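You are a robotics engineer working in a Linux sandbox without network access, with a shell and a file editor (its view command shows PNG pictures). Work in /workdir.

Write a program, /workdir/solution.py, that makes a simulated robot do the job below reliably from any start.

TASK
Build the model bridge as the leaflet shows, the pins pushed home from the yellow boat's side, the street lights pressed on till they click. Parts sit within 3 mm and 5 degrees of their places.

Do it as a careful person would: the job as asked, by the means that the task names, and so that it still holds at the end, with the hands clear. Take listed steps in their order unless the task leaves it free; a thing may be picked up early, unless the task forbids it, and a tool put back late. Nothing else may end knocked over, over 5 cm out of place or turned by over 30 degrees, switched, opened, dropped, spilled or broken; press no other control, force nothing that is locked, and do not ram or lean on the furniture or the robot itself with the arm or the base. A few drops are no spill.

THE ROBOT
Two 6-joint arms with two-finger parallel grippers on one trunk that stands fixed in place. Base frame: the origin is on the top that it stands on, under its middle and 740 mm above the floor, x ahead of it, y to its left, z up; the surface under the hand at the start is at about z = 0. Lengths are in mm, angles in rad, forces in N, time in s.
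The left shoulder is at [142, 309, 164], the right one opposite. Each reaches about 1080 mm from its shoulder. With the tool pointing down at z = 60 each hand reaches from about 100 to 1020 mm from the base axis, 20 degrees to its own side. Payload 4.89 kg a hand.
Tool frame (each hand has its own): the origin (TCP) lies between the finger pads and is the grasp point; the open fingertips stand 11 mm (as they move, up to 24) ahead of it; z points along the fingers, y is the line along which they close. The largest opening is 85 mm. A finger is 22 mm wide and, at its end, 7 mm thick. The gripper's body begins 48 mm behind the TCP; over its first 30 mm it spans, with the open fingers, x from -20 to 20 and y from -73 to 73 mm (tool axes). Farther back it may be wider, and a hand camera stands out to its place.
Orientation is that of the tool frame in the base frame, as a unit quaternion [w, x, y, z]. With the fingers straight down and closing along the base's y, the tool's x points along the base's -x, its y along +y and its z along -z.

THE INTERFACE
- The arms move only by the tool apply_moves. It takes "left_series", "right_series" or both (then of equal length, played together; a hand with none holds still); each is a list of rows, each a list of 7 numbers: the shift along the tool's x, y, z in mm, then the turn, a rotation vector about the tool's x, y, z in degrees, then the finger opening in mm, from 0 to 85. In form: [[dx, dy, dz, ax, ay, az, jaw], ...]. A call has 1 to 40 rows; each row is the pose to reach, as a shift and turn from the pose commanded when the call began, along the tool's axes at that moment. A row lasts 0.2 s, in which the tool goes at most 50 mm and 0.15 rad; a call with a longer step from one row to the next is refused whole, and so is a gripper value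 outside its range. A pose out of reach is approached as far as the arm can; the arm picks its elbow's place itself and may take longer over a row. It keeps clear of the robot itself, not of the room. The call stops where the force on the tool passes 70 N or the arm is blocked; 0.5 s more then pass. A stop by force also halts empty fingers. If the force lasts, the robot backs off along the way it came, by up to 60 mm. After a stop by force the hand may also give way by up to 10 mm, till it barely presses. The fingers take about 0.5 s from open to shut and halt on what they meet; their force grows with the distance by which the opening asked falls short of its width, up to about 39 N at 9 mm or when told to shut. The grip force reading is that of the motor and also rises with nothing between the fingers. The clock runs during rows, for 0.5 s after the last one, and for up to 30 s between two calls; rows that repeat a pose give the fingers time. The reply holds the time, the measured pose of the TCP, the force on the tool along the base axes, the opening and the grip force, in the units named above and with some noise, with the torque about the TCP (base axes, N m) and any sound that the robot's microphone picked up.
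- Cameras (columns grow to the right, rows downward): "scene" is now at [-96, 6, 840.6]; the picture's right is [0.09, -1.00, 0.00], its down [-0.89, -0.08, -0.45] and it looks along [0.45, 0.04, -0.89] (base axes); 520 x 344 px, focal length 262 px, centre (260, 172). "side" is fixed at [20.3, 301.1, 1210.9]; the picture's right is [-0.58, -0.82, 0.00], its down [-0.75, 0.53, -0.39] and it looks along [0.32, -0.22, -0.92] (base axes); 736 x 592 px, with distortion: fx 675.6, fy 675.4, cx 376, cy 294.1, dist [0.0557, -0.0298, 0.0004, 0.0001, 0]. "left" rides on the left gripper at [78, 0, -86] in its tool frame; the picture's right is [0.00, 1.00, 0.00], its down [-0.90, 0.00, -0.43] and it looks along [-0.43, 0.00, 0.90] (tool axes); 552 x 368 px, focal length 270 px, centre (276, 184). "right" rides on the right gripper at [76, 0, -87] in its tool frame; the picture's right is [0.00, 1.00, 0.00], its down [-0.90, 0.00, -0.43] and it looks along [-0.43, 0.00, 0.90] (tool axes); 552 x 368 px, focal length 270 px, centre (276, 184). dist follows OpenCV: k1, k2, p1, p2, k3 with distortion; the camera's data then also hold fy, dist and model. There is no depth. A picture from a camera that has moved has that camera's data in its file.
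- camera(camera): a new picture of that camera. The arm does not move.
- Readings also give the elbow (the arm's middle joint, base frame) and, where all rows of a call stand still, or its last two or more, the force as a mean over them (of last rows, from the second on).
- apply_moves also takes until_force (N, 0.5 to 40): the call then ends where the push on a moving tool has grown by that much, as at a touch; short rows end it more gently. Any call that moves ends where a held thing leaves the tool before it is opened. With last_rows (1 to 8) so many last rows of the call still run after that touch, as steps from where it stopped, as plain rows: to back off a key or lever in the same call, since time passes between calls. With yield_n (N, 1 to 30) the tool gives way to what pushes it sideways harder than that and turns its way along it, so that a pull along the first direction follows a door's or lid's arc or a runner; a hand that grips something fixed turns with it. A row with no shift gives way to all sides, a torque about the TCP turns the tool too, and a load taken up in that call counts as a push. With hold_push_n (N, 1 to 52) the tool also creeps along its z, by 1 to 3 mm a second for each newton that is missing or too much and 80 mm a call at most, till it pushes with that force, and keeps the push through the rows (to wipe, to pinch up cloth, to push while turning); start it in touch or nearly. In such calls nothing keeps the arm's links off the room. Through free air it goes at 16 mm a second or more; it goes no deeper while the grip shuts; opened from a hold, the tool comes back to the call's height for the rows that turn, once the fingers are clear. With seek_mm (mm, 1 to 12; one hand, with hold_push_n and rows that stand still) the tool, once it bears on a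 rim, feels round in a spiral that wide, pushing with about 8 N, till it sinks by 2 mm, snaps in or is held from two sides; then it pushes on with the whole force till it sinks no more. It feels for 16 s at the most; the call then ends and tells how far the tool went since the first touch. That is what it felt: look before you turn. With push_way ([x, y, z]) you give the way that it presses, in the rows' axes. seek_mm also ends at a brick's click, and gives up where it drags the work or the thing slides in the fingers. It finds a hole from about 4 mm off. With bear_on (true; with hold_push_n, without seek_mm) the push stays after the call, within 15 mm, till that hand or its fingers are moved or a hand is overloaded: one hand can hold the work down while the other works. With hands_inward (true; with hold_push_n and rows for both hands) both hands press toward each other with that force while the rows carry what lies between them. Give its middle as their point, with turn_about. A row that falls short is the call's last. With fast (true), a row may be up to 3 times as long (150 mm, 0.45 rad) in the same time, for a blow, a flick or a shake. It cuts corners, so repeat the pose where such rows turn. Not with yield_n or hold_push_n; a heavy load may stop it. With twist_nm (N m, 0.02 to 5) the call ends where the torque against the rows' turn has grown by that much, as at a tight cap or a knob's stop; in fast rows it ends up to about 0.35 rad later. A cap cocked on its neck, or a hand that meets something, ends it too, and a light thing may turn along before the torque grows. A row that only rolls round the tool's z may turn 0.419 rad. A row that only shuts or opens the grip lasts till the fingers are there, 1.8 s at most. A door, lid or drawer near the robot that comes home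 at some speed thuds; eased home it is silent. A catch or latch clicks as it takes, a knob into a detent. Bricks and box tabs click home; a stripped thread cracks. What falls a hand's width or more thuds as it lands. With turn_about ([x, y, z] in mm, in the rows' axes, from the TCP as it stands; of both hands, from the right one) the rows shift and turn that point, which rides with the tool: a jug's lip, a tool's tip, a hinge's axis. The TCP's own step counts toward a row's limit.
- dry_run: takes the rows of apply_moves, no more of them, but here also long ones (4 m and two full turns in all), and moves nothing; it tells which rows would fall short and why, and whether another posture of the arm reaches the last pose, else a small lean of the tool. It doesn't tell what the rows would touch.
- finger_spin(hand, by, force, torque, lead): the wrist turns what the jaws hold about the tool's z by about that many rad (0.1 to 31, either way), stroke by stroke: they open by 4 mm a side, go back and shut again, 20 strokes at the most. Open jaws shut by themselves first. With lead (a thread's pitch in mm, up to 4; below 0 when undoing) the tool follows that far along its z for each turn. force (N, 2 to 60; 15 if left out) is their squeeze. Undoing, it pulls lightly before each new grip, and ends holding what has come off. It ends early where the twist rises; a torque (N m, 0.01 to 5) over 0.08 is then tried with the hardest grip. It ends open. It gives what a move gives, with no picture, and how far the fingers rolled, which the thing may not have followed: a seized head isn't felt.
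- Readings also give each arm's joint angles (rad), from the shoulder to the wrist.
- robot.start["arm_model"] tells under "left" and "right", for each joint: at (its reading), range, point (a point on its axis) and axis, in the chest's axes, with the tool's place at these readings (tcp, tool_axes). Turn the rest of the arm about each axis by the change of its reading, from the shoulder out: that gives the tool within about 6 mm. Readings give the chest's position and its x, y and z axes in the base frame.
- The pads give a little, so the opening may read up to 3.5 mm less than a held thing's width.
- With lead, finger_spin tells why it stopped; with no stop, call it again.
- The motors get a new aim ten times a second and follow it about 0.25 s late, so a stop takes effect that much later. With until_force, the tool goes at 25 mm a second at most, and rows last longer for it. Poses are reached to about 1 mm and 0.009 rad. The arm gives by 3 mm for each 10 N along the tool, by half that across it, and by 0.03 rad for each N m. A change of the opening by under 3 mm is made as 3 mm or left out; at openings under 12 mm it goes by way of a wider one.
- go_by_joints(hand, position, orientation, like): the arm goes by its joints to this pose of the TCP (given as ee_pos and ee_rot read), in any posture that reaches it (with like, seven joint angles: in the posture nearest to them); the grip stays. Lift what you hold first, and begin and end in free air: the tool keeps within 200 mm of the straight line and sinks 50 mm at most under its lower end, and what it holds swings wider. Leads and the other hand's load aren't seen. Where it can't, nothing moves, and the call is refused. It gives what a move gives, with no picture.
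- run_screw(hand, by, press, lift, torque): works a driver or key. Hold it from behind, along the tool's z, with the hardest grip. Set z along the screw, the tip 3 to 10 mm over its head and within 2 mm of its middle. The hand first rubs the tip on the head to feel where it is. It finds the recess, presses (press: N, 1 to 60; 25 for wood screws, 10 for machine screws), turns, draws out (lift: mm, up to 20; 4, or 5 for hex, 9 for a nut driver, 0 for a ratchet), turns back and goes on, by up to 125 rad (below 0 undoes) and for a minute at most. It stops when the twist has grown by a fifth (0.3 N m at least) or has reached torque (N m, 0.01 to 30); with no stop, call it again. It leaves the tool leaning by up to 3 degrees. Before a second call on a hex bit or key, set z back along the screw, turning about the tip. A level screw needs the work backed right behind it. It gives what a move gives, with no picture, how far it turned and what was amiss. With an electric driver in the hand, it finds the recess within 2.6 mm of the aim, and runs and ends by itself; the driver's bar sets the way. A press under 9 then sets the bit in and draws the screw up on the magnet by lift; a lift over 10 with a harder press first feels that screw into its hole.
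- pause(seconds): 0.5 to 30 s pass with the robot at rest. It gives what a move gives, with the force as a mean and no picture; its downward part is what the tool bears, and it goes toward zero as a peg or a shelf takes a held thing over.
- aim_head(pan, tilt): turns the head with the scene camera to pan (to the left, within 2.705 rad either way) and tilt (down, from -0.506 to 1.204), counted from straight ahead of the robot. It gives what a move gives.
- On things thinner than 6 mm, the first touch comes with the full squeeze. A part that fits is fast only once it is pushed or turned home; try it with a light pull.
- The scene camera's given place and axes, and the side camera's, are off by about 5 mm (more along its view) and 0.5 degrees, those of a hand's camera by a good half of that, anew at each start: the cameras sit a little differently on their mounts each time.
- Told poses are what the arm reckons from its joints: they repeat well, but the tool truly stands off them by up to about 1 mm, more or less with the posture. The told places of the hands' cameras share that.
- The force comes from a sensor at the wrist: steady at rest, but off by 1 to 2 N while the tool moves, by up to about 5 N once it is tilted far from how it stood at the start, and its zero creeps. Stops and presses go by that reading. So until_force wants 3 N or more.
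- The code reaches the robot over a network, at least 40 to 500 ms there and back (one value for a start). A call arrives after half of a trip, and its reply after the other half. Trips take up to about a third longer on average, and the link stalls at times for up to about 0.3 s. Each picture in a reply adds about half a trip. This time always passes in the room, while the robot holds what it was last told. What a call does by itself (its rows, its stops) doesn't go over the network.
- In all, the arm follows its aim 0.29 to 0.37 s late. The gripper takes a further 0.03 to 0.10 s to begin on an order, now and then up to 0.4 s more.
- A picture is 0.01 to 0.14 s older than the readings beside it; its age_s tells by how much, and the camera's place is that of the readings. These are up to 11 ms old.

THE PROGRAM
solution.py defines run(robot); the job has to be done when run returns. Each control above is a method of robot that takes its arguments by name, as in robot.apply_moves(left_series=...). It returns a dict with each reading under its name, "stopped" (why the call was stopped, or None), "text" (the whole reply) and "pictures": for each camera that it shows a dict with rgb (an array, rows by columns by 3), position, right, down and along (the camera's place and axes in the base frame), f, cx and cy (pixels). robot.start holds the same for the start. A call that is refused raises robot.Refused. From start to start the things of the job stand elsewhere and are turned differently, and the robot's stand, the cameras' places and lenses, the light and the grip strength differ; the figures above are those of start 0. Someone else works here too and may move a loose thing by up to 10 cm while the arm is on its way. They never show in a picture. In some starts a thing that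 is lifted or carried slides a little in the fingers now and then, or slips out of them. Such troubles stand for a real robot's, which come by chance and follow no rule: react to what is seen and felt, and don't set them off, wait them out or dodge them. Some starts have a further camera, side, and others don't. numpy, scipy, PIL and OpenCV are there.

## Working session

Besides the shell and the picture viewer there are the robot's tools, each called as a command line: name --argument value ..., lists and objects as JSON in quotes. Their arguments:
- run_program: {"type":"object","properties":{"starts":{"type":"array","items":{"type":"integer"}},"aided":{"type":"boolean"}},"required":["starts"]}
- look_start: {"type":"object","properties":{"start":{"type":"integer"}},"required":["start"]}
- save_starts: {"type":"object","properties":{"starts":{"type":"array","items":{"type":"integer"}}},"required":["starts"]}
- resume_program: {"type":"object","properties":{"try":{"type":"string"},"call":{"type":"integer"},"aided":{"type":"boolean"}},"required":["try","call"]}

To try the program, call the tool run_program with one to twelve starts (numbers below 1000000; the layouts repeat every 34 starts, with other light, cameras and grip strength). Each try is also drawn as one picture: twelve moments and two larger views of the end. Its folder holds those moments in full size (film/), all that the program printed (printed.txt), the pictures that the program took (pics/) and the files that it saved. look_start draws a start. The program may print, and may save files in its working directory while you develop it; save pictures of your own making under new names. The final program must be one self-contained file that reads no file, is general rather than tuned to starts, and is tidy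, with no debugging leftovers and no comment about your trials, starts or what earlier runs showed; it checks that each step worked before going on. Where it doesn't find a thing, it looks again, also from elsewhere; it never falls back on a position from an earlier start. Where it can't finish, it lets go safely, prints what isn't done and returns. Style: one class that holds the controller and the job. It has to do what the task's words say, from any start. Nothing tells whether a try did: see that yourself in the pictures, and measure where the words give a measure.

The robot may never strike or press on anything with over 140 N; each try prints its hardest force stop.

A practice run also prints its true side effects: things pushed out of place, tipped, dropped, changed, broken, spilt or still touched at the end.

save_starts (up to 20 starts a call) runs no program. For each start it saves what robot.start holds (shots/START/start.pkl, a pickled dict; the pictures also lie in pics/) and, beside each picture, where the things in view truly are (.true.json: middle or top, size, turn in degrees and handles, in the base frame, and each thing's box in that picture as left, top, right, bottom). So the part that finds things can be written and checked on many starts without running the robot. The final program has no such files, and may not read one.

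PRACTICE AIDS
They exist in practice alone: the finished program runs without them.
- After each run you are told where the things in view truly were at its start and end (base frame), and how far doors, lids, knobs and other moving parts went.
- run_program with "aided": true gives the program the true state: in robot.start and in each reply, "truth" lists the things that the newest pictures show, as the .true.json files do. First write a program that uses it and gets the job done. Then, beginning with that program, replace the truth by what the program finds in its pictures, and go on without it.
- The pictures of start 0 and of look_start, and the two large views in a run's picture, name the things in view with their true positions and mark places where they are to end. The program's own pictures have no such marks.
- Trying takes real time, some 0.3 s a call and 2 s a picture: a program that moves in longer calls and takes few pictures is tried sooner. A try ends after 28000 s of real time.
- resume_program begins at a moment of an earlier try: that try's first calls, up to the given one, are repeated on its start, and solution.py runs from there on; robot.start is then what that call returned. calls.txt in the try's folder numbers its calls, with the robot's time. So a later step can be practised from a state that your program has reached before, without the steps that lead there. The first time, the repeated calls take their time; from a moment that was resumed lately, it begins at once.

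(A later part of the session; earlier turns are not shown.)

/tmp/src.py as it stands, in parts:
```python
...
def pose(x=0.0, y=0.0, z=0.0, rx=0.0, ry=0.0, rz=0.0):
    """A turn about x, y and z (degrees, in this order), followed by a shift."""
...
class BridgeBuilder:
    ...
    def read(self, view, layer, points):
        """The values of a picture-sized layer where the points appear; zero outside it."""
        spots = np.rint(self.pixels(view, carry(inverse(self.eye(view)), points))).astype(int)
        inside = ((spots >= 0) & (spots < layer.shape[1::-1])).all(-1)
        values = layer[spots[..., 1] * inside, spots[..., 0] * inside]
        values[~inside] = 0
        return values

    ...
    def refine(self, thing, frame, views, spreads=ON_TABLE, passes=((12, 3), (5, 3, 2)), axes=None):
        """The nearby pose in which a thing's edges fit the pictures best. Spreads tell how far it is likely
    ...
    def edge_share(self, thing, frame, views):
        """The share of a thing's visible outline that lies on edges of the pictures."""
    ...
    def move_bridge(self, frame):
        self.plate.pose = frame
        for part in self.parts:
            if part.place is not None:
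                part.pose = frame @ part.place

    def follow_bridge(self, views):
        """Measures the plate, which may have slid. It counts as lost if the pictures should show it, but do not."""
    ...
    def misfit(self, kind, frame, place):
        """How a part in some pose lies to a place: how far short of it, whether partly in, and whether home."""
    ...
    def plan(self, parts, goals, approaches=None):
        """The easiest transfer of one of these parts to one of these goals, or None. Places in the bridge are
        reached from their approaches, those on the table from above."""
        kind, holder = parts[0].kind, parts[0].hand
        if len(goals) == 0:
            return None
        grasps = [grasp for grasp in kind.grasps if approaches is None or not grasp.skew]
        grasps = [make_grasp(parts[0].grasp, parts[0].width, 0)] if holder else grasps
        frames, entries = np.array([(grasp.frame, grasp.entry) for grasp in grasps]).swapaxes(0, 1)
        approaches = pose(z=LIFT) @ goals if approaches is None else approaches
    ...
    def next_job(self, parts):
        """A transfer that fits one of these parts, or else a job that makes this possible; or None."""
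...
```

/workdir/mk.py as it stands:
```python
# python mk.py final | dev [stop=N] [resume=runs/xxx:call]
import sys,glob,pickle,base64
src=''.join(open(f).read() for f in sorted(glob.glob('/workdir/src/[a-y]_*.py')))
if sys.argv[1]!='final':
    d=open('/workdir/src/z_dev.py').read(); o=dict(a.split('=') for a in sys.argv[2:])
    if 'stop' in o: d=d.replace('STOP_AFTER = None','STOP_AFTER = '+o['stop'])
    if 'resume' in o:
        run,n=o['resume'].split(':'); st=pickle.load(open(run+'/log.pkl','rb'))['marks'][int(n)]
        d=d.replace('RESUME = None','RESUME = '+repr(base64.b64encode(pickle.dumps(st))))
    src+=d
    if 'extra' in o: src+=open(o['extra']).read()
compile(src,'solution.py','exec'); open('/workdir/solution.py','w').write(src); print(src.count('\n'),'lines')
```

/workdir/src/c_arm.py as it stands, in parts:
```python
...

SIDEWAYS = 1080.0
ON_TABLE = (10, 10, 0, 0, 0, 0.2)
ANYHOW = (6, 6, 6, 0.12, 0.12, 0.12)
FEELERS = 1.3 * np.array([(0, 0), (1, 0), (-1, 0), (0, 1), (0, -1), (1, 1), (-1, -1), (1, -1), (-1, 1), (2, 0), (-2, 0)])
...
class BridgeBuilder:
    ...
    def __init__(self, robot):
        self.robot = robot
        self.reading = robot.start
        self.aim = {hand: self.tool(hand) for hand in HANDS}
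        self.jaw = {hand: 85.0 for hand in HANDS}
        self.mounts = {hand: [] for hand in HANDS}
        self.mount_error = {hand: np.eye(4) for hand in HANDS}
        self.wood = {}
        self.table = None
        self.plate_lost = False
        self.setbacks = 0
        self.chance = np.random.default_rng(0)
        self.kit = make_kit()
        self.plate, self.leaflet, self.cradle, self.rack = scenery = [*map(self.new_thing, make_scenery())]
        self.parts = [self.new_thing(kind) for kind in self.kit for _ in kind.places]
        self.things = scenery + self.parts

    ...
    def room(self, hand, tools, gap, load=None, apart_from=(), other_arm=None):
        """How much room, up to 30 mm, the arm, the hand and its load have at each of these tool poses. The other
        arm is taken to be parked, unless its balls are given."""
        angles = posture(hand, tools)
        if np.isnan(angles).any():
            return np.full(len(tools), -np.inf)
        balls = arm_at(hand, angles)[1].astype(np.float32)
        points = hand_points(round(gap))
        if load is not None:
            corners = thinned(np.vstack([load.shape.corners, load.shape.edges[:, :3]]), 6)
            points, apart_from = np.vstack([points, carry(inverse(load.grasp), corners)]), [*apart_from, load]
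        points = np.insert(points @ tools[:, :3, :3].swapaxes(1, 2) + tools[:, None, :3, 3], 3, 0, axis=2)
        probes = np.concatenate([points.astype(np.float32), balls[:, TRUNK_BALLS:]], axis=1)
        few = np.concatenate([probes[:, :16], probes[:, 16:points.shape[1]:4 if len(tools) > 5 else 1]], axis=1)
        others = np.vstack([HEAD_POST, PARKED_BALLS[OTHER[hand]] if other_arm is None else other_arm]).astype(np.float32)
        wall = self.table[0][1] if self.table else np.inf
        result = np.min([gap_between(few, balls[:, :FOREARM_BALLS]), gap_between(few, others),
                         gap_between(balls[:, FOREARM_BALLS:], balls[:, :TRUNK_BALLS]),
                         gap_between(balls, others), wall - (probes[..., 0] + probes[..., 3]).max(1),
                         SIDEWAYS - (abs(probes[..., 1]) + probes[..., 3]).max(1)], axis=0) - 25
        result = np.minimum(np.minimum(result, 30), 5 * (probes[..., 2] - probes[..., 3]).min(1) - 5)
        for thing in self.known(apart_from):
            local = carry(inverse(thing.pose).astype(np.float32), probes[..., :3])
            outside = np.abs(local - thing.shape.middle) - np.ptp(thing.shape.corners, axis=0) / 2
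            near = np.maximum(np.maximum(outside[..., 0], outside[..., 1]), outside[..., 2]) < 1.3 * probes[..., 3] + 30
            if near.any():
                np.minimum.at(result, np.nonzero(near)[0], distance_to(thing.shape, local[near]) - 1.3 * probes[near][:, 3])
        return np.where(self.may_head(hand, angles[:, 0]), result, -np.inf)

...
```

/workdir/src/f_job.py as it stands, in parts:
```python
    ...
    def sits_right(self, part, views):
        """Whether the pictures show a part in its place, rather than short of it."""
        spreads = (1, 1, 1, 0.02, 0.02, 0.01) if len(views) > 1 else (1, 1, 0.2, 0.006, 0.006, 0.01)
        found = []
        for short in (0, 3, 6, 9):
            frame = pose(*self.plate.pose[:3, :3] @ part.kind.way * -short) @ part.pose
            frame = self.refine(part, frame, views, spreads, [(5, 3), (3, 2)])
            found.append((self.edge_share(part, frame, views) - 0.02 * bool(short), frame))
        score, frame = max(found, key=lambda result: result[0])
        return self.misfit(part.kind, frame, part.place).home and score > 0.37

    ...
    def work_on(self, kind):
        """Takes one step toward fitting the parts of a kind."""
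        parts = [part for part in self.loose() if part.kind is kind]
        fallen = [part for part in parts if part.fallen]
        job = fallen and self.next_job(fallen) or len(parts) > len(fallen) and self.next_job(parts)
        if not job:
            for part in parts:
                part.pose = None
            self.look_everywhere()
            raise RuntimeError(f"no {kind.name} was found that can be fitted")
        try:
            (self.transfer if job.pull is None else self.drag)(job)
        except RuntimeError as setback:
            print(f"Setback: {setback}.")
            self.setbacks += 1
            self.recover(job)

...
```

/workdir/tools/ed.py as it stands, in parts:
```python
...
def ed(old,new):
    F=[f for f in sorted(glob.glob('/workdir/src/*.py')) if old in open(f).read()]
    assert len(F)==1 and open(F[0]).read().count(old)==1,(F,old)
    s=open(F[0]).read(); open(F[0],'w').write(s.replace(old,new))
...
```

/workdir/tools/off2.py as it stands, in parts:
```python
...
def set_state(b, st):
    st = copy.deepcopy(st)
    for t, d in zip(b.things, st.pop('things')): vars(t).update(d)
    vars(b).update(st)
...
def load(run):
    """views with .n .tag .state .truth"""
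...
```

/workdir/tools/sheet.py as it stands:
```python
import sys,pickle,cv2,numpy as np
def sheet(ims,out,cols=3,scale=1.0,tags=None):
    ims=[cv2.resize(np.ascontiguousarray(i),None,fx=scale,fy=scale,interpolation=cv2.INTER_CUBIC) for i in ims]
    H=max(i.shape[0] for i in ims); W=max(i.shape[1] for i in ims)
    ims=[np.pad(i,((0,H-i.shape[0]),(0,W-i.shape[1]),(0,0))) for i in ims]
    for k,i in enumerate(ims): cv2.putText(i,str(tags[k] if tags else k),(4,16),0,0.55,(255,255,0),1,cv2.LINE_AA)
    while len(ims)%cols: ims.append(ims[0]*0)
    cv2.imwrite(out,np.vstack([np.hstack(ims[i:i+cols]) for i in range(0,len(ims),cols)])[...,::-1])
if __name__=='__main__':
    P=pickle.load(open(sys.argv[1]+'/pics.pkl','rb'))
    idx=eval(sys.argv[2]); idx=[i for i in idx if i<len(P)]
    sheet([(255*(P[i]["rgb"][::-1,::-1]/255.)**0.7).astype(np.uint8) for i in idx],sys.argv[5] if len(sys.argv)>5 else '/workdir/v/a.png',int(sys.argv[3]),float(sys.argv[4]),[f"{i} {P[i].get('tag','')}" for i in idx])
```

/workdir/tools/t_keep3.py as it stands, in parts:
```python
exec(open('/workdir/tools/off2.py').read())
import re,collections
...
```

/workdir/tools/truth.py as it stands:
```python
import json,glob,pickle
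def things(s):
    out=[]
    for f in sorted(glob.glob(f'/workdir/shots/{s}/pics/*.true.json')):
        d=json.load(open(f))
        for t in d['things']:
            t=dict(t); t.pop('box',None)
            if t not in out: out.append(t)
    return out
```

```bash
cd /workdir && cat src/e_find.py
```

```text
    # ------------------------------------------------------------------------------ finding things

    def learn_wood(self, views):
        """Takes the table's colour, as one camera shows it, for the measure of all other colours."""
        points = lattice((50, 650), (-450, 450), 15).reshape(-1, 3)
        samples = np.vstack([self.read(view, view.image, points[self.in_sight(view, points)]) for view in views])
        hues = np.diff(np.log(samples + 8), axis=1)
        usual = np.argsort(np.linalg.norm(hues - np.median(hues, axis=0), axis=1))[:len(hues) // 2]
        self.wood[views[0].hand] = np.median(samples[usual], axis=0)

    def find_table(self, views):
        grid = lattice((-200, 1000), (-900, 900), 8)
        wood = sum(self.read(view, self.colours(view)["wood"].astype(int), grid) for view in views)
        wood = cv2.morphologyEx((wood > 0).astype(np.uint8), cv2.MORPH_OPEN, np.ones((5, 5)))
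        _, labels, stats, _ = cv2.connectedComponentsWithStats(wood)
        cells = grid[labels == 1 + stats[1:, 4].argmax()]
        self.table = [tuple(np.percentile(cells[:, axis], (0.5, 99.5))) for axis in (0, 1)]

    def read(self, view, layer, points):
        """The values of a picture-sized layer where the points appear; zero outside it."""
        spots = np.rint(self.pixels(view, carry(inverse(self.eye(view)), points))).astype(int)
        inside = ((spots >= 0) & (spots < layer.shape[1::-1])).all(-1)
        values = layer[spots[..., 1] * inside, spots[..., 0] * inside]
        values[~inside] = 0
        return values

    def colours(self, view):
        """For each colour of the kit, where a picture may show it."""
        if view.colours is None:
            image = cv2.GaussianBlur(view.image, (0, 0), 0.8)
            tone = np.log((image + 8) / (self.wood[view.hand] + 8))
            red, blue, light = tone[..., 0] - tone[..., 1], tone[..., 2] - tone[..., 1], tone.mean(2)
            dull = (abs(red + 0.45 * blue) < 0.15) & (blue < 0.5) & (blue > -0.2)
            plain = dull & (blue - red > 0.14 + 0.3 * np.clip(light, 0, 0.4))
            green = (red < -0.2) & (blue < 0.2) & ~dull
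            wood = dull & ~plain
            page = cv2.morphologyEx((~wood & (light > -0.2)).astype(np.uint8), cv2.MORPH_OPEN, np.ones((3, 3)))
            page = cv2.morphologyEx(page, cv2.MORPH_CLOSE, np.ones((31, 31)))
            view.colours = {
                "wood": wood & (blue - red < 0.1), "paper": ~wood & (page > 0),
                "black": plain & (light < -0.15), "grey": plain & (light < 0.35), "white": plain & (light > -0.4),
                "red": red > 0.3, "yellow": (blue < -0.25) & (abs(red - 0.1) < 0.2),
                "green": green, "print": green | (blue > 0.45) & (red < -0.4),
                "shade": dull & (image[..., 1] < 0.88 * cv2.morphologyEx(image[..., 1], cv2.MORPH_CLOSE, np.ones((11, 11))))}
        return view.colours

    def evidence(self, view, thing):
        """+1 where a picture shows a thing's colour unexplained, -1 where the thing is not, else 0."""
        plain = ("black", "grey", "white", "paper")
        colour = thing.kind.colour
        alike = plain if colour in plain else (colour, "paper", "print" if colour == "green" else colour)
        hidden, explained = np.zeros((2, *view.image.shape[:2]), np.uint8)
        back = inverse(self.eye(view))
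        cells = carry(back, lattice(*self.table, 10).reshape(-1, 3))
        explained[:] = 1
        cv2.fillConvexPoly(explained, cv2.convexHull(self.pixels(view, cells[cells[:, 2] > 30]).astype(np.int32)), 0)
        pieces = [(colour, carry(view.tool, corners)) for _, corners in gripper_shape(round(view.gap)).pieces]
        pieces += [(colour, ball[:3] + ball[3] * BALL) for ball in view.balls]
        pieces += [(tag, carry(self.pose_in(view, other), corners)) for other in self.known([thing])
                   for tag, corners in other.shape.pieces
                   if tag in alike or colour == "shade" or np.ptp(other.shape.corners[:, 2]) > 17 and other is not self.plate]
        for tag, corners in pieces:
            corners = carry(back, corners)
            if corners[:, 2].min() > 0 or corners[:, 2].mean() > 60:
                contour = cv2.convexHull(np.clip(self.pixels(view, corners), -2e4, 2e4).round().astype(np.int32))
                cv2.fillConvexPoly(explained if tag in alike or colour == "shade" else hidden, contour, 1)
        shown = self.colours(view)[colour]
        return (np.where(shown, 1, hidden - 1.0) * (cv2.dilate(explained, np.ones((5, 5))) == 0)).astype(np.int8)

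    def match(self, kind, rest, spots, layers, propped):
        """The pose near some spots in which a thing covers most of the evidence in layers. A thing that is
        propped on others may also lie higher or lower than its rest, and lean."""
        centre = pose(*carry(rest, kind.focus))
        rest = inverse(centre) @ rest
        points, normals = carry(rest, kind.probes[:, :3]), kind.probes[:, 3:6] @ rest[:3, :3].T
        size = np.linalg.norm(points[:, :2], axis=1).max()
        freedom = np.array([size, size, 40 * propped, 1.2 * propped, 1.2 * propped, 1.5])
        planes = np.c_[normals, -np.sum(normals * points, axis=1)].T.astype(np.float32)
        points = np.c_[points, np.ones(len(points))].T.astype(np.float32)
        guesses = self.chance.normal(0, 0.2 * freedom, (700, 6))
        guesses[:, :2], guesses[:, 5] = self.chance.choice(spots[:, :2], 700), self.chance.uniform(0, 2 * np.pi, 700)
        rounds = 25 if propped else 11
        for spread, kept in zip(np.geomspace(0.3, 0.008, rounds), np.geomspace(40, 4, rounds).astype(int)):
            frames = np.tile(centre, (len(guesses), 1, 1))
            frames[:, :3, :3] = Rotation.from_euler("xyz", guesses[:, 3:]).as_matrix()
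            frames[:, :3, 3] += guesses[:, :3]
            scores = np.zeros(len(guesses))
            for view, layer in layers:
                seen_from = (inverse(self.eye(view)) @ frames).astype(np.float32)
                x, y, z = (seen_from[:, :3] @ points).swapaxes(0, 1)
                scale = view.f / np.maximum(z, 60)
                columns = np.clip(x * scale + np.float32(view.centre[0] + 1.5), 0, layer.shape[1] + 1).astype(int)
                rows = np.clip(y * scale + np.float32(view.centre[1] + 1.5), 0, layer.shape[0] + 1).astype(int)
                areas = np.maximum(np.linalg.inv(seen_from)[:, :, 3] @ planes, 0) / np.sqrt(x * x + y * y + z * z)
                scores += (np.pad(layer, 1)[rows, columns] * areas) @ kind.probes[:, 6]
            order = np.argsort(-scores)[:kept]
            guesses = np.vstack([guesses[order], self.chance.normal(guesses[np.resize(order, 200)], spread * freedom)])
        return frames[order[0]] @ rest

    def refine(self, thing, frame, views, spreads=ON_TABLE, passes=((12, 3), (5, 3, 2)), axes=None):
        """The nearby pose in which a thing's edges fit the pictures best. Spreads tell how far it is likely
        to be off along and about some axes; these are the base's, at the thing's focus, unless given."""
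        axes = pose(*carry(frame, thing.kind.focus)) if axes is None else axes
        backs = np.array([inverse(self.eye(view)) @ axes for view in views])
        for windows in passes:
            sights, local = [(view, self.outline(view, thing, frame)) for view in views], inverse(axes) @ frame
            frame = axes @ twist(self.fit(sights, lambda by: backs @ twist(by) @ local, spreads, windows)) @ local
        return frame

    def colour_share(self, thing, frame, views):
        """The share of a thing's visible skin that shows its colour, and how much of it is visible."""
        probes = thing.kind.probes
        points, normals = carry(frame, probes[:, :3]), probes[:, 3:6] @ frame[:3, :3].T
        right = visible = 0.0
        for view in views:
            facing = np.maximum(np.sum(unit(self.eye(view)[:3, 3] - points) * normals, axis=1), 0)
            facing *= np.abs(probes[:, 6])
            weights = facing * self.in_sight(view, points, [thing]) / (facing.sum() + 1e-9)
            right += weights @ (self.read(view, self.colours(view)[thing.kind.colour], points) == (probes[:, 6] > 0))
            visible += weights.sum()
        return right / (visible + 1e-9), visible

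    def edge_share(self, thing, frame, views):
        """The share of a thing's visible outline that lies on edges of the pictures."""
        hits, total = 0.0, 3.0
        for view in views:
            samples = self.outline(view, thing, frame)
            if len(samples):
                edges = self.find_edges(view, samples, inverse(self.eye(view)) @ frame, 4)
                hits += edges.length @ (edges.strength / (1 + (edges.offset / 1.3) ** 4))
                total += edges.length.sum()
        return hits / total

    def mark_share(self, thing, frame, views):
        """How well the pictures show the mark that tells which way round a thing is."""
        if thing.kind.mark is None:
            return 1.0
        points = carry(frame, thing.kind.marks)
        hits = [self.read(view, self.colours(view)[thing.kind.mark], points[self.in_sight(view, points, [thing])])
                for view in views]
        return min(1.0, 0.5 + np.concatenate([[0.5], *hits]).mean())

    def search(self, thing, views):
        """Looks for a thing all over the table; gives how well the best pose fits, and that pose."""
        kind = thing.kind
        layers = [(view, self.evidence(view, thing)) for view in views]
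        found = [self.search_lying(thing, layers, rest) for rest in kind.rests]
        if thing.fallen:
            found += [self.search_lying(thing, layers, fall) for fall in kind.falls]
            found += [self.search_lying(thing, layers, pose(z=height) @ rest, propped=True)
                      for rest in kind.rests[:1] + kind.falls for height in (15, 50)]
            found += [self.search_bridge(thing, views)] if self.free_places(kind) else []
        return max(found, key=lambda result: result[0])

    def search_lying(self, thing, layers, rest, propped=False):
        """The best fit, and its pose, for a thing that lies in one way."""
        kind = thing.kind
        points = carry(rest, kind.probes[:, :3])
        grid = lattice(*np.add(self.table, (12, -12)), 4, np.percentile(points[:, 2], 30))
        votes = np.array([self.read(view, layer, grid) for view, layer in layers])
        share = ((votes > 0).sum(0) / (np.abs(votes).sum(0) + 0.5)).astype(np.float32)
        width = np.sqrt(ConvexHull(points[:, :2]).volume)
        density = cv2.GaussianBlur(share ** 2, (0, 0), width / 14)
        best = 0.0, None
        for _ in range(3 if propped else 9):
            peak = np.unravel_index(density.argmax(), density.shape)
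            if density[peak] < 0.03 or best[0] > 0.65:
                break
            around = np.linalg.norm(grid - grid[peak], axis=2) < 0.6 * width + 8
            density[around] = 0
            around &= share >= 0.6 * share[around].max()
            spots, support = grid[around], (votes[:, around] != 0).mean(1)
            support /= [np.linalg.norm(view.told[:3, 3] - spots.mean(0)) for view, _ in layers]
            chosen = [layers[index] for index in np.argsort(-support)[:5 + int(width / 50)]
                      if support[index] > 0.1 * support.max()]
            near = [view for view, _ in chosen]
            frame = self.match(kind, rest, spots, chosen, propped)
            if self.colour_share(thing, frame, near)[0] < 0.5 or propped and len(near) < 2:
                continue
            frame = max((nudged(frame, kind.focus, [0, 0, 0, 0, 0, np.radians(turn)]) for turn in kind.lookalikes),
                        key=lambda way: self.edge_share(thing, way, near[:3]) * self.mark_share(thing, way, near))
            frame = self.refine(thing, frame, near, ANYHOW if propped else ON_TABLE,
                                [(8 + int(width / 25), 3)] * (1 + propped) + [(5, 3, 2)])
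            score = self.fits(thing, frame, near) * self.mark_share(thing, frame, near) - 0.08 * propped
            if score > best[0] and self.is_possible(thing, frame, near):
                best = score, levelled(kind, frame) if propped else frame
        return best

    def is_possible(self, thing, frame, views):
        """Whether a thing in this pose would be on the table, outside the known things, and in fair sight."""
        points = carry(frame, thing.shape.skin[:, :3])
        inside = max((np.mean(distance_to(other.shape, carry(inverse(other.pose), points)) < -2)
                      for other in self.known([thing]) if other.hand is None), default=0)
        visible = self.colour_share(thing, frame, views)[1]
        return self.on_table(carry(frame, thing.kind.focus), 10) and inside < 0.15 and visible > 0.8

    def on_table(self, point, margin):
        return all(low + margin < at < high - margin for at, (low, high) in zip(point, self.table))

    def search_bridge(self, part, views):
        """The best fit, and its pose, for a part that is more or less in one of its places."""
        kind = part.kind
        frame = max((self.plate.pose @ pose(*-kind.way * short) @ place for place in self.free_places(kind)
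                     for short in range(0, kind.lead, 4)), key=lambda frame: self.fits(part, frame, views))
        frame = levelled(kind, self.refine(part, frame, views, (1.5, 1.5, 1.5, 0.02, 0.02, 0.02), [(5, 3), (3, 2)]))
        return self.fits(part, frame, views) * (self.colour_share(part, frame, views)[1] > 0.5), frame

    def fits(self, thing, frame, views):
        return self.colour_share(thing, frame, views)[0] * self.edge_share(thing, frame, views)

    def missing(self):
        return [thing for thing in self.things if thing.pose is None and thing is not self.rack]

    def locate(self, views):
        """Looks for every thing whose place is not known, the large ones first."""
        for thing in sorted(self.missing(), key=lambda thing: (thing is self.cradle, -np.ptp(thing.kind.probes[:, :3]))):
            score, frame = self.search(thing, views)
            if score > 0.42:
                thing.pose = frame
            racked = [part.pose for part in self.known() if part.kind.name == "truss" and abs(part.pose[2, 3] - 8) < 2]
            if thing.kind.name == "truss" and len(racked) == 2:
                self.rack.pose = racked[0] @ pose((inverse(racked[0]) @ racked[1])[0, 3] / 2, 0, -8)

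    def survey(self, turn=0):
        """Pictures of the whole table from both hands."""
        views = []
        for hand in HANDS:
            self.use(hand)
            for x, y, z, facing in SURVEY:
                with suppress(RuntimeError):
                    self.travel(hand, overhead(hand, x, y, z, facing + turn))
                    views.append(self.look(hand))
        return views

    def look_round(self, point, count=3):
        """Pictures of one spot from several sides."""
        hand = min(HANDS, key=lambda hand: np.linalg.norm(self.tool(hand)[:3, 3] - point))
        self.use(hand)
        choices = [(turn, pose(*point, rz=turn) @ pose(ry=180 - tilt) @ pose(40, 0, -230 - 2 * tilt))
                   for tilt in (0, 25) for turn in range(0, 360, 30)]
        choices.sort(key=lambda choice: angle_of(inverse(self.tool(hand)) @ choice[1]) + 40 * choice[1][2, 2])
        views, turns = [], []
        for turn, tool in choices:
            fresh = all(abs((turn - other + 180) % 360 - 180) >= 60 for other in turns)
            if fresh and len(views) < count and self.room(hand, tool[None], 85)[0] > 15:
                with suppress(RuntimeError):
                    self.travel(hand, tool)
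                    if self.held(hand) is None and self.jaw[hand] < 85:
                        self.set_jaw(hand, 85)
                    views.append(self.look(hand))
                    turns.append(turn)
        return views

    def find_again(self, parts, views=()):
        """Finds parts that are not where they were: first near that place, then all over the table."""
        spots = thinned(np.array([carry(part.pose, part.kind.focus) * (1, 1, 0) for part in parts]), 150)
        views = views or [view for spot in spots for view in self.look_round(spot)]
        self.follow_bridge(views)
        lost = [(part, part.pose) for part in [*parts, *self.gone(views)]]
        for part, _ in lost:
            part.pose = part.place = None
        self.locate(views)
        if any(part.pose is None for part, _ in lost):
            self.look_everywhere(views)
        for part, before in lost:
            part.hard_to_see = part.pose is not None and np.linalg.norm((part.pose - before)[:3, 3]) < 4

    def look_everywhere(self, views=()):
        """Searches new pictures of the whole table for what is missing, also for parts that have fallen over."""
        views = [*views, *self.survey(turn=self.chance.choice(SIDES) * self.chance.uniform(25, 50))]
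        self.locate(views)
        for part in self.parts:
            part.fallen |= part.pose is None
        self.locate(views)

    def gone(self, views):
        """The loose parts that the pictures should show, but do not."""
        result = []
        for part in self.loose():
            near = [view for view in views if np.linalg.norm((view.told - part.pose)[:3, 3]) < 1.25 * view.told[2, 3] + 40]
            if part.hand is None and self.colour_share(part, part.pose, near)[1] > 0.5:
                frame = self.refine(part, part.pose, near, passes=[(3, 2)])
                if self.fits(part, frame, near) < (0.1 if part.hard_to_see else 0.35):
                    result.append(part)
        return result

    def measure_grip(self, part, view):
        """Measures how a part sits in the fingers. It may have slid down, turned in them, or been pushed; the
        less likely that is, the better the picture has to bear it out."""
        pads = view.tool @ pose(z=fingertip(view.gap) - 8)
        pads = pads @ pose(ry=np.degrees(np.arctan2(pads[2, 0], pads[2, 2])))
        expected = inverse(pads) @ view.tool @ inverse(part.grasp)
        score, best = 0.25, pads @ expected
        trials = [(pose(z=-down), 0.6, 0.15 + down / 12, 0.006, down / 160) for down in (0, 4, 8)]
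        trials.append((pose(), 0.6, 0.15, 0.08, 0.08))
        trials += [(pose(ry=turn), 5, 5, 0.08, 0.13) for turn in (0, -12, 12, -25, 25, -40, 40, -60, 60, -85, 85)]
        for start, sideways, down, turning, doubt in trials:
            if start[0, 2] and score > 0.5:
                break
            frame = self.refine(part, pads @ start @ expected, [view], (sideways, 0.15, down, 0.003, turning, 0.003),
                                [(24, 5), (8, 3, 2)] if turning > 0.01 else [(7, 3), (3, 2)], pads)
            score, best = max((score, best), (self.fits(part, frame, [view]) - doubt, frame), key=lambda found: found[0])
        part.grasp = inverse(best) @ view.tool

    def move_bridge(self, frame):
        self.plate.pose = frame
        for part in self.parts:
            if part.place is not None:
                part.pose = frame @ part.place

    def follow_bridge(self, views):
        """Measures the plate, which may have slid. It counts as lost if the pictures should show it, but do not."""
        plate, before = self.plate, self.plate.pose
        if sum(len(self.outline(view, plate, before)) for view in views) < 30:
            return
        for window, needed in ((6, 0.55), (20, 0.7), (50, 0.7)):
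            spreads = window / 2, window / 2, 0, 0, 0, window / 500
            self.move_bridge(self.refine(plate, before, views, spreads, [(window, 3)]))
            self.plate_lost = self.edge_share(plate, plate.pose, views) < needed
            if not self.plate_lost:
                return
        self.move_bridge(before)

    def find_plate(self):
        views = self.survey()
        self.follow_bridge(views)
        if self.plate_lost:
            score, frame = self.search(self.plate, views)
            if score > 0.25:
                self.move_bridge(frame)
                self.follow_bridge(views)
        if self.plate_lost:
            raise RuntimeError("the base plate was not found")
```

```bash
cd /workdir && export OMP_NUM_THREADS=1; cat > tools/t_sits2.py <<'E'
exec(open('/workdir/tools/off2.py').read())
from collections import defaultdict
C=defaultdict(lambda:defaultdict(list))
def trial(b,part,views):
    found=[]
    for short in (0,3,6,9):
        frame = pose(*b.plate.pose[:3, :3] @ part.kind.way * -short) @ part.pose
        frame = b.refine(part, frame, views, (1,1,1,.02,.02,.01), [(5, 3), (3, 2)])
        found.append((b.edge_share(part, frame, views),bool(short),b.misfit(part.kind, frame, part.place).home))
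    return [max((s-d*k,h and s-d*k>.37) for s,k,h in found)[1] for d in (.02,.04,.06)]
for run in sys.argv[1:]:
    b,V=load(run)
    last=max(i for i,v in enumerate(V) if v.tag=='transfer'); W=V[last+1:last+5]
    if len(W)<4: continue
    set_state(b,W[-1].state); b.move_bridge(b.plate.pose); b.follow_bridge(W)
    for p in b.things[9:]:
        place=p.place
        if place is None: continue
        for d in (0,3,5,8):
            p.place=pose(*p.kind.way*d)@place; p.pose=b.plate.pose@p.place; C[p.kind.name][d].append(trial(b,p,W))
        p.place=place; p.pose=b.plate.pose@place
for k in sorted(C): print(k,len(C[k][0]),[np.sum(x,0).tolist() for x in C[k].values()])
E
timeout 550 python tools/t_sits2.py runs/030_start11[0-4] > /tmp/a.txt & timeout 550 python tools/t_sits2.py runs/030_start11[5689] runs/030_start120; wait; cat /tmp/a.txt
```

```text
brace 15 [[15, 15, 15], [0, 0, 0], [0, 0, 0], [0, 0, 0]]
pin 15 [[15, 15, 15], [0, 0, 0], [0, 0, 0], [0, 0, 0]]
ramp 10 [[10, 10, 10], [4, 4, 4], [0, 0, 0], [0, 0, 0]]
street light 20 [[20, 20, 20], [0, 0, 0], [0, 0, 0], [0, 0, 0]]
brace 15 [[15, 15, 15], [0, 0, 0], [0, 0, 0], [0, 0, 0]]
pin 15 [[15, 15, 15], [0, 0, 0], [0, 0, 0], [0, 0, 0]]
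ramp 10 [[7, 10, 10], [5, 5, 5], [0, 0, 0], [0, 0, 0]]
street light 20 [[20, 20, 20], [0, 0, 0], [0, 0, 0], [0, 0, 0]]
```

```bash
cd /workdir && export OMP_NUM_THREADS=1; python - <<'E'
import sys; sys.path.insert(0,'tools')
from ed import *
ed("- 0.02 * bool(short), frame))","- 0.04 * bool(short), frame))")
ed("abs((turn - other + 180) % 360 - 180) >= 60 for","abs((turn - other + 180) % 360 - 180) >= 180 / count for")
ed("probes[..., 3]).max(1)], axis=0) - 25","probes[..., 3]).max(1)], axis=0) - self.margin")
ed("        self.setbacks = 0\n","        self.setbacks = 0\n        self.margin = MARGINS[0]\n")
ed("SIDEWAYS = 1080.0\n","SIDEWAYS = 1080.0\nMARGINS = (25.0, 18.0)\n")
ed('''The other
        arm is taken to be parked, unless its balls are given."""''','''They keep a
        margin from the robot itself. The other arm is taken to be parked, unless its balls are given."""''')
ed('''        job = fallen and self.next_job(fallen) or len(parts) > len(fallen) and self.next_job(parts)
        if not job:
''','''        for self.margin in MARGINS:
            job = fallen and self.next_job(fallen) or len(parts) > len(fallen) and self.next_job(parts)
            if job:
                break
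        else:
''')
E
cat src/a_geometry.py | sed -n 1,40p; cat src/d_sight.py | sed -n 1,45p
```

```text
"""Builds the model bridge of the leaflet with two arms.

The hand cameras are calibrated on the printed base plate. Things are found by their colour and
measured by fitting their edges. Grasps and paths are planned against a model of the scene, parts
are seated by feel, and each one is checked by sight before the next is begun.

Lengths are in mm. Poses are 4 x 4 matrices. The plate's frame lies on the table under its middle,
with x pointing away from the yellow boat and y along the road.
"""
import itertools
from contextlib import suppress
from functools import lru_cache
from types import SimpleNamespace as Record

import cv2
import numpy as np
from scipy.spatial import ConvexHull
from scipy.spatial.transform import Rotation

X, Y, Z = np.eye(3)


# ---------------------------------------------------------------------------------------- geometry

def pose(x=0.0, y=0.0, z=0.0, rx=0.0, ry=0.0, rz=0.0):
    """A turn about x, y and z (degrees, in this order), followed by a shift."""
    result = np.eye(4)
    if rx or ry or rz:
        result[:3, :3] = Rotation.from_euler("xyz", [rx, ry, rz], degrees=True).as_matrix()
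    result[:3, 3] = x, y, z
    return result


def twist(change):
    """The pose for a shift and a rotation vector (rad), given as six numbers."""
    result = pose(*change[:3])
    result[:3, :3] = cv2.Rodrigues(np.asarray(change[3:6], float))[0]
    return result


    # ------------------------------------------------------------------------------------- sight

    def look(self, hand):
        picture = self.robot.camera(camera=hand)["pictures"][hand]
        told = pose(*picture["position"])
        axes = np.transpose([picture[axis] for axis in ("right", "down", "along")])
        told[:3, :3] = Rotation.from_matrix(axes).as_matrix()
        self.mounts[hand].append(inverse(self.tool(hand)) @ told)
        return Record(hand=hand, image=picture["rgb"].astype(np.float32), colours=None, f=picture["f"],
                      centre=np.array([picture["cx"], picture["cy"]]) - 0.5, told=told,
                      tool=told @ inverse(np.mean(self.mounts[hand], axis=0)), gap=self.gap(hand),
                      balls=np.vstack([HEAD_POST, self.balls(OTHER[hand]), self.balls(hand)[:FOREARM_BALLS]]))

    def eye(self, view):
        """Where the camera of a view truly stood."""
        return view.told @ self.mount_error[view.hand]

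    @staticmethod
    def pixels(view, points):
        """Columns and rows of points that are given in the camera's frame."""
        return view.f * points[..., :2] / np.maximum(points[..., 2:], 1.0) + view.centre

    def in_sight(self, view, points, apart_from=()):
        """Which points lie in the picture and are not hidden by the robot or by a known thing."""
        eye = self.eye(view)
        spots = self.pixels(view, carry(inverse(eye), points))
        seen = ((spots > 3) & (spots < np.array(view.image.shape[1::-1]) - 4)).all(1)
        origin = eye[:3, 3]
        lengths = np.linalg.norm(points - origin, axis=1)
        rays = (points - origin) / lengths[:, None]

        def passes(centre, radius):
            along = rays @ (centre - origin)
            nearest = np.clip(along, 0, lengths)
            return seen & (np.sum((centre - origin) ** 2) - 2 * nearest * along + nearest ** 2 < radius ** 2)

        for ball in view.balls:
            seen &= ~passes(ball[:3], ball[3] + 4)
        solids = [(gripper_shape(round(view.gap)), view.tool)]
        solids += [(thing.shape, self.pose_in(view, thing)) for thing in self.known(apart_from)]
        for shape, frame in solids:
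            near = np.flatnonzero(passes(carry(frame, shape.middle), shape.radius + 2))
            if len(near):
                back = inverse(frame)
                seen[near[blocked_by(shape, carry(back, origin), carry(back, points[near] - 4 * rays[near]), 1.0)]] = False
```

```bash
cd /workdir && export OMP_NUM_THREADS=1; sed -i 's/except RuntimeError as setback:/except (RuntimeError, ValueError) as setback:/' src/f_job.py; grep -n "as setback" src/f_job.py; timeout 300 python tools/t_plan.py '[15,25]'; python mk.py dev
```

```text
492:        except (RuntimeError, ValueError) as setback:
519:            except (RuntimeError, ValueError) as setback:
527:        except (RuntimeError, ValueError) as setback:
15 16 25s pin r [170 -342] l47 r5.1 DETOUR[522 -395]up1
25 16 25s pin r [238 -378] l19 r4.0 DETOUR[350 -375]up1
1900 lines
```

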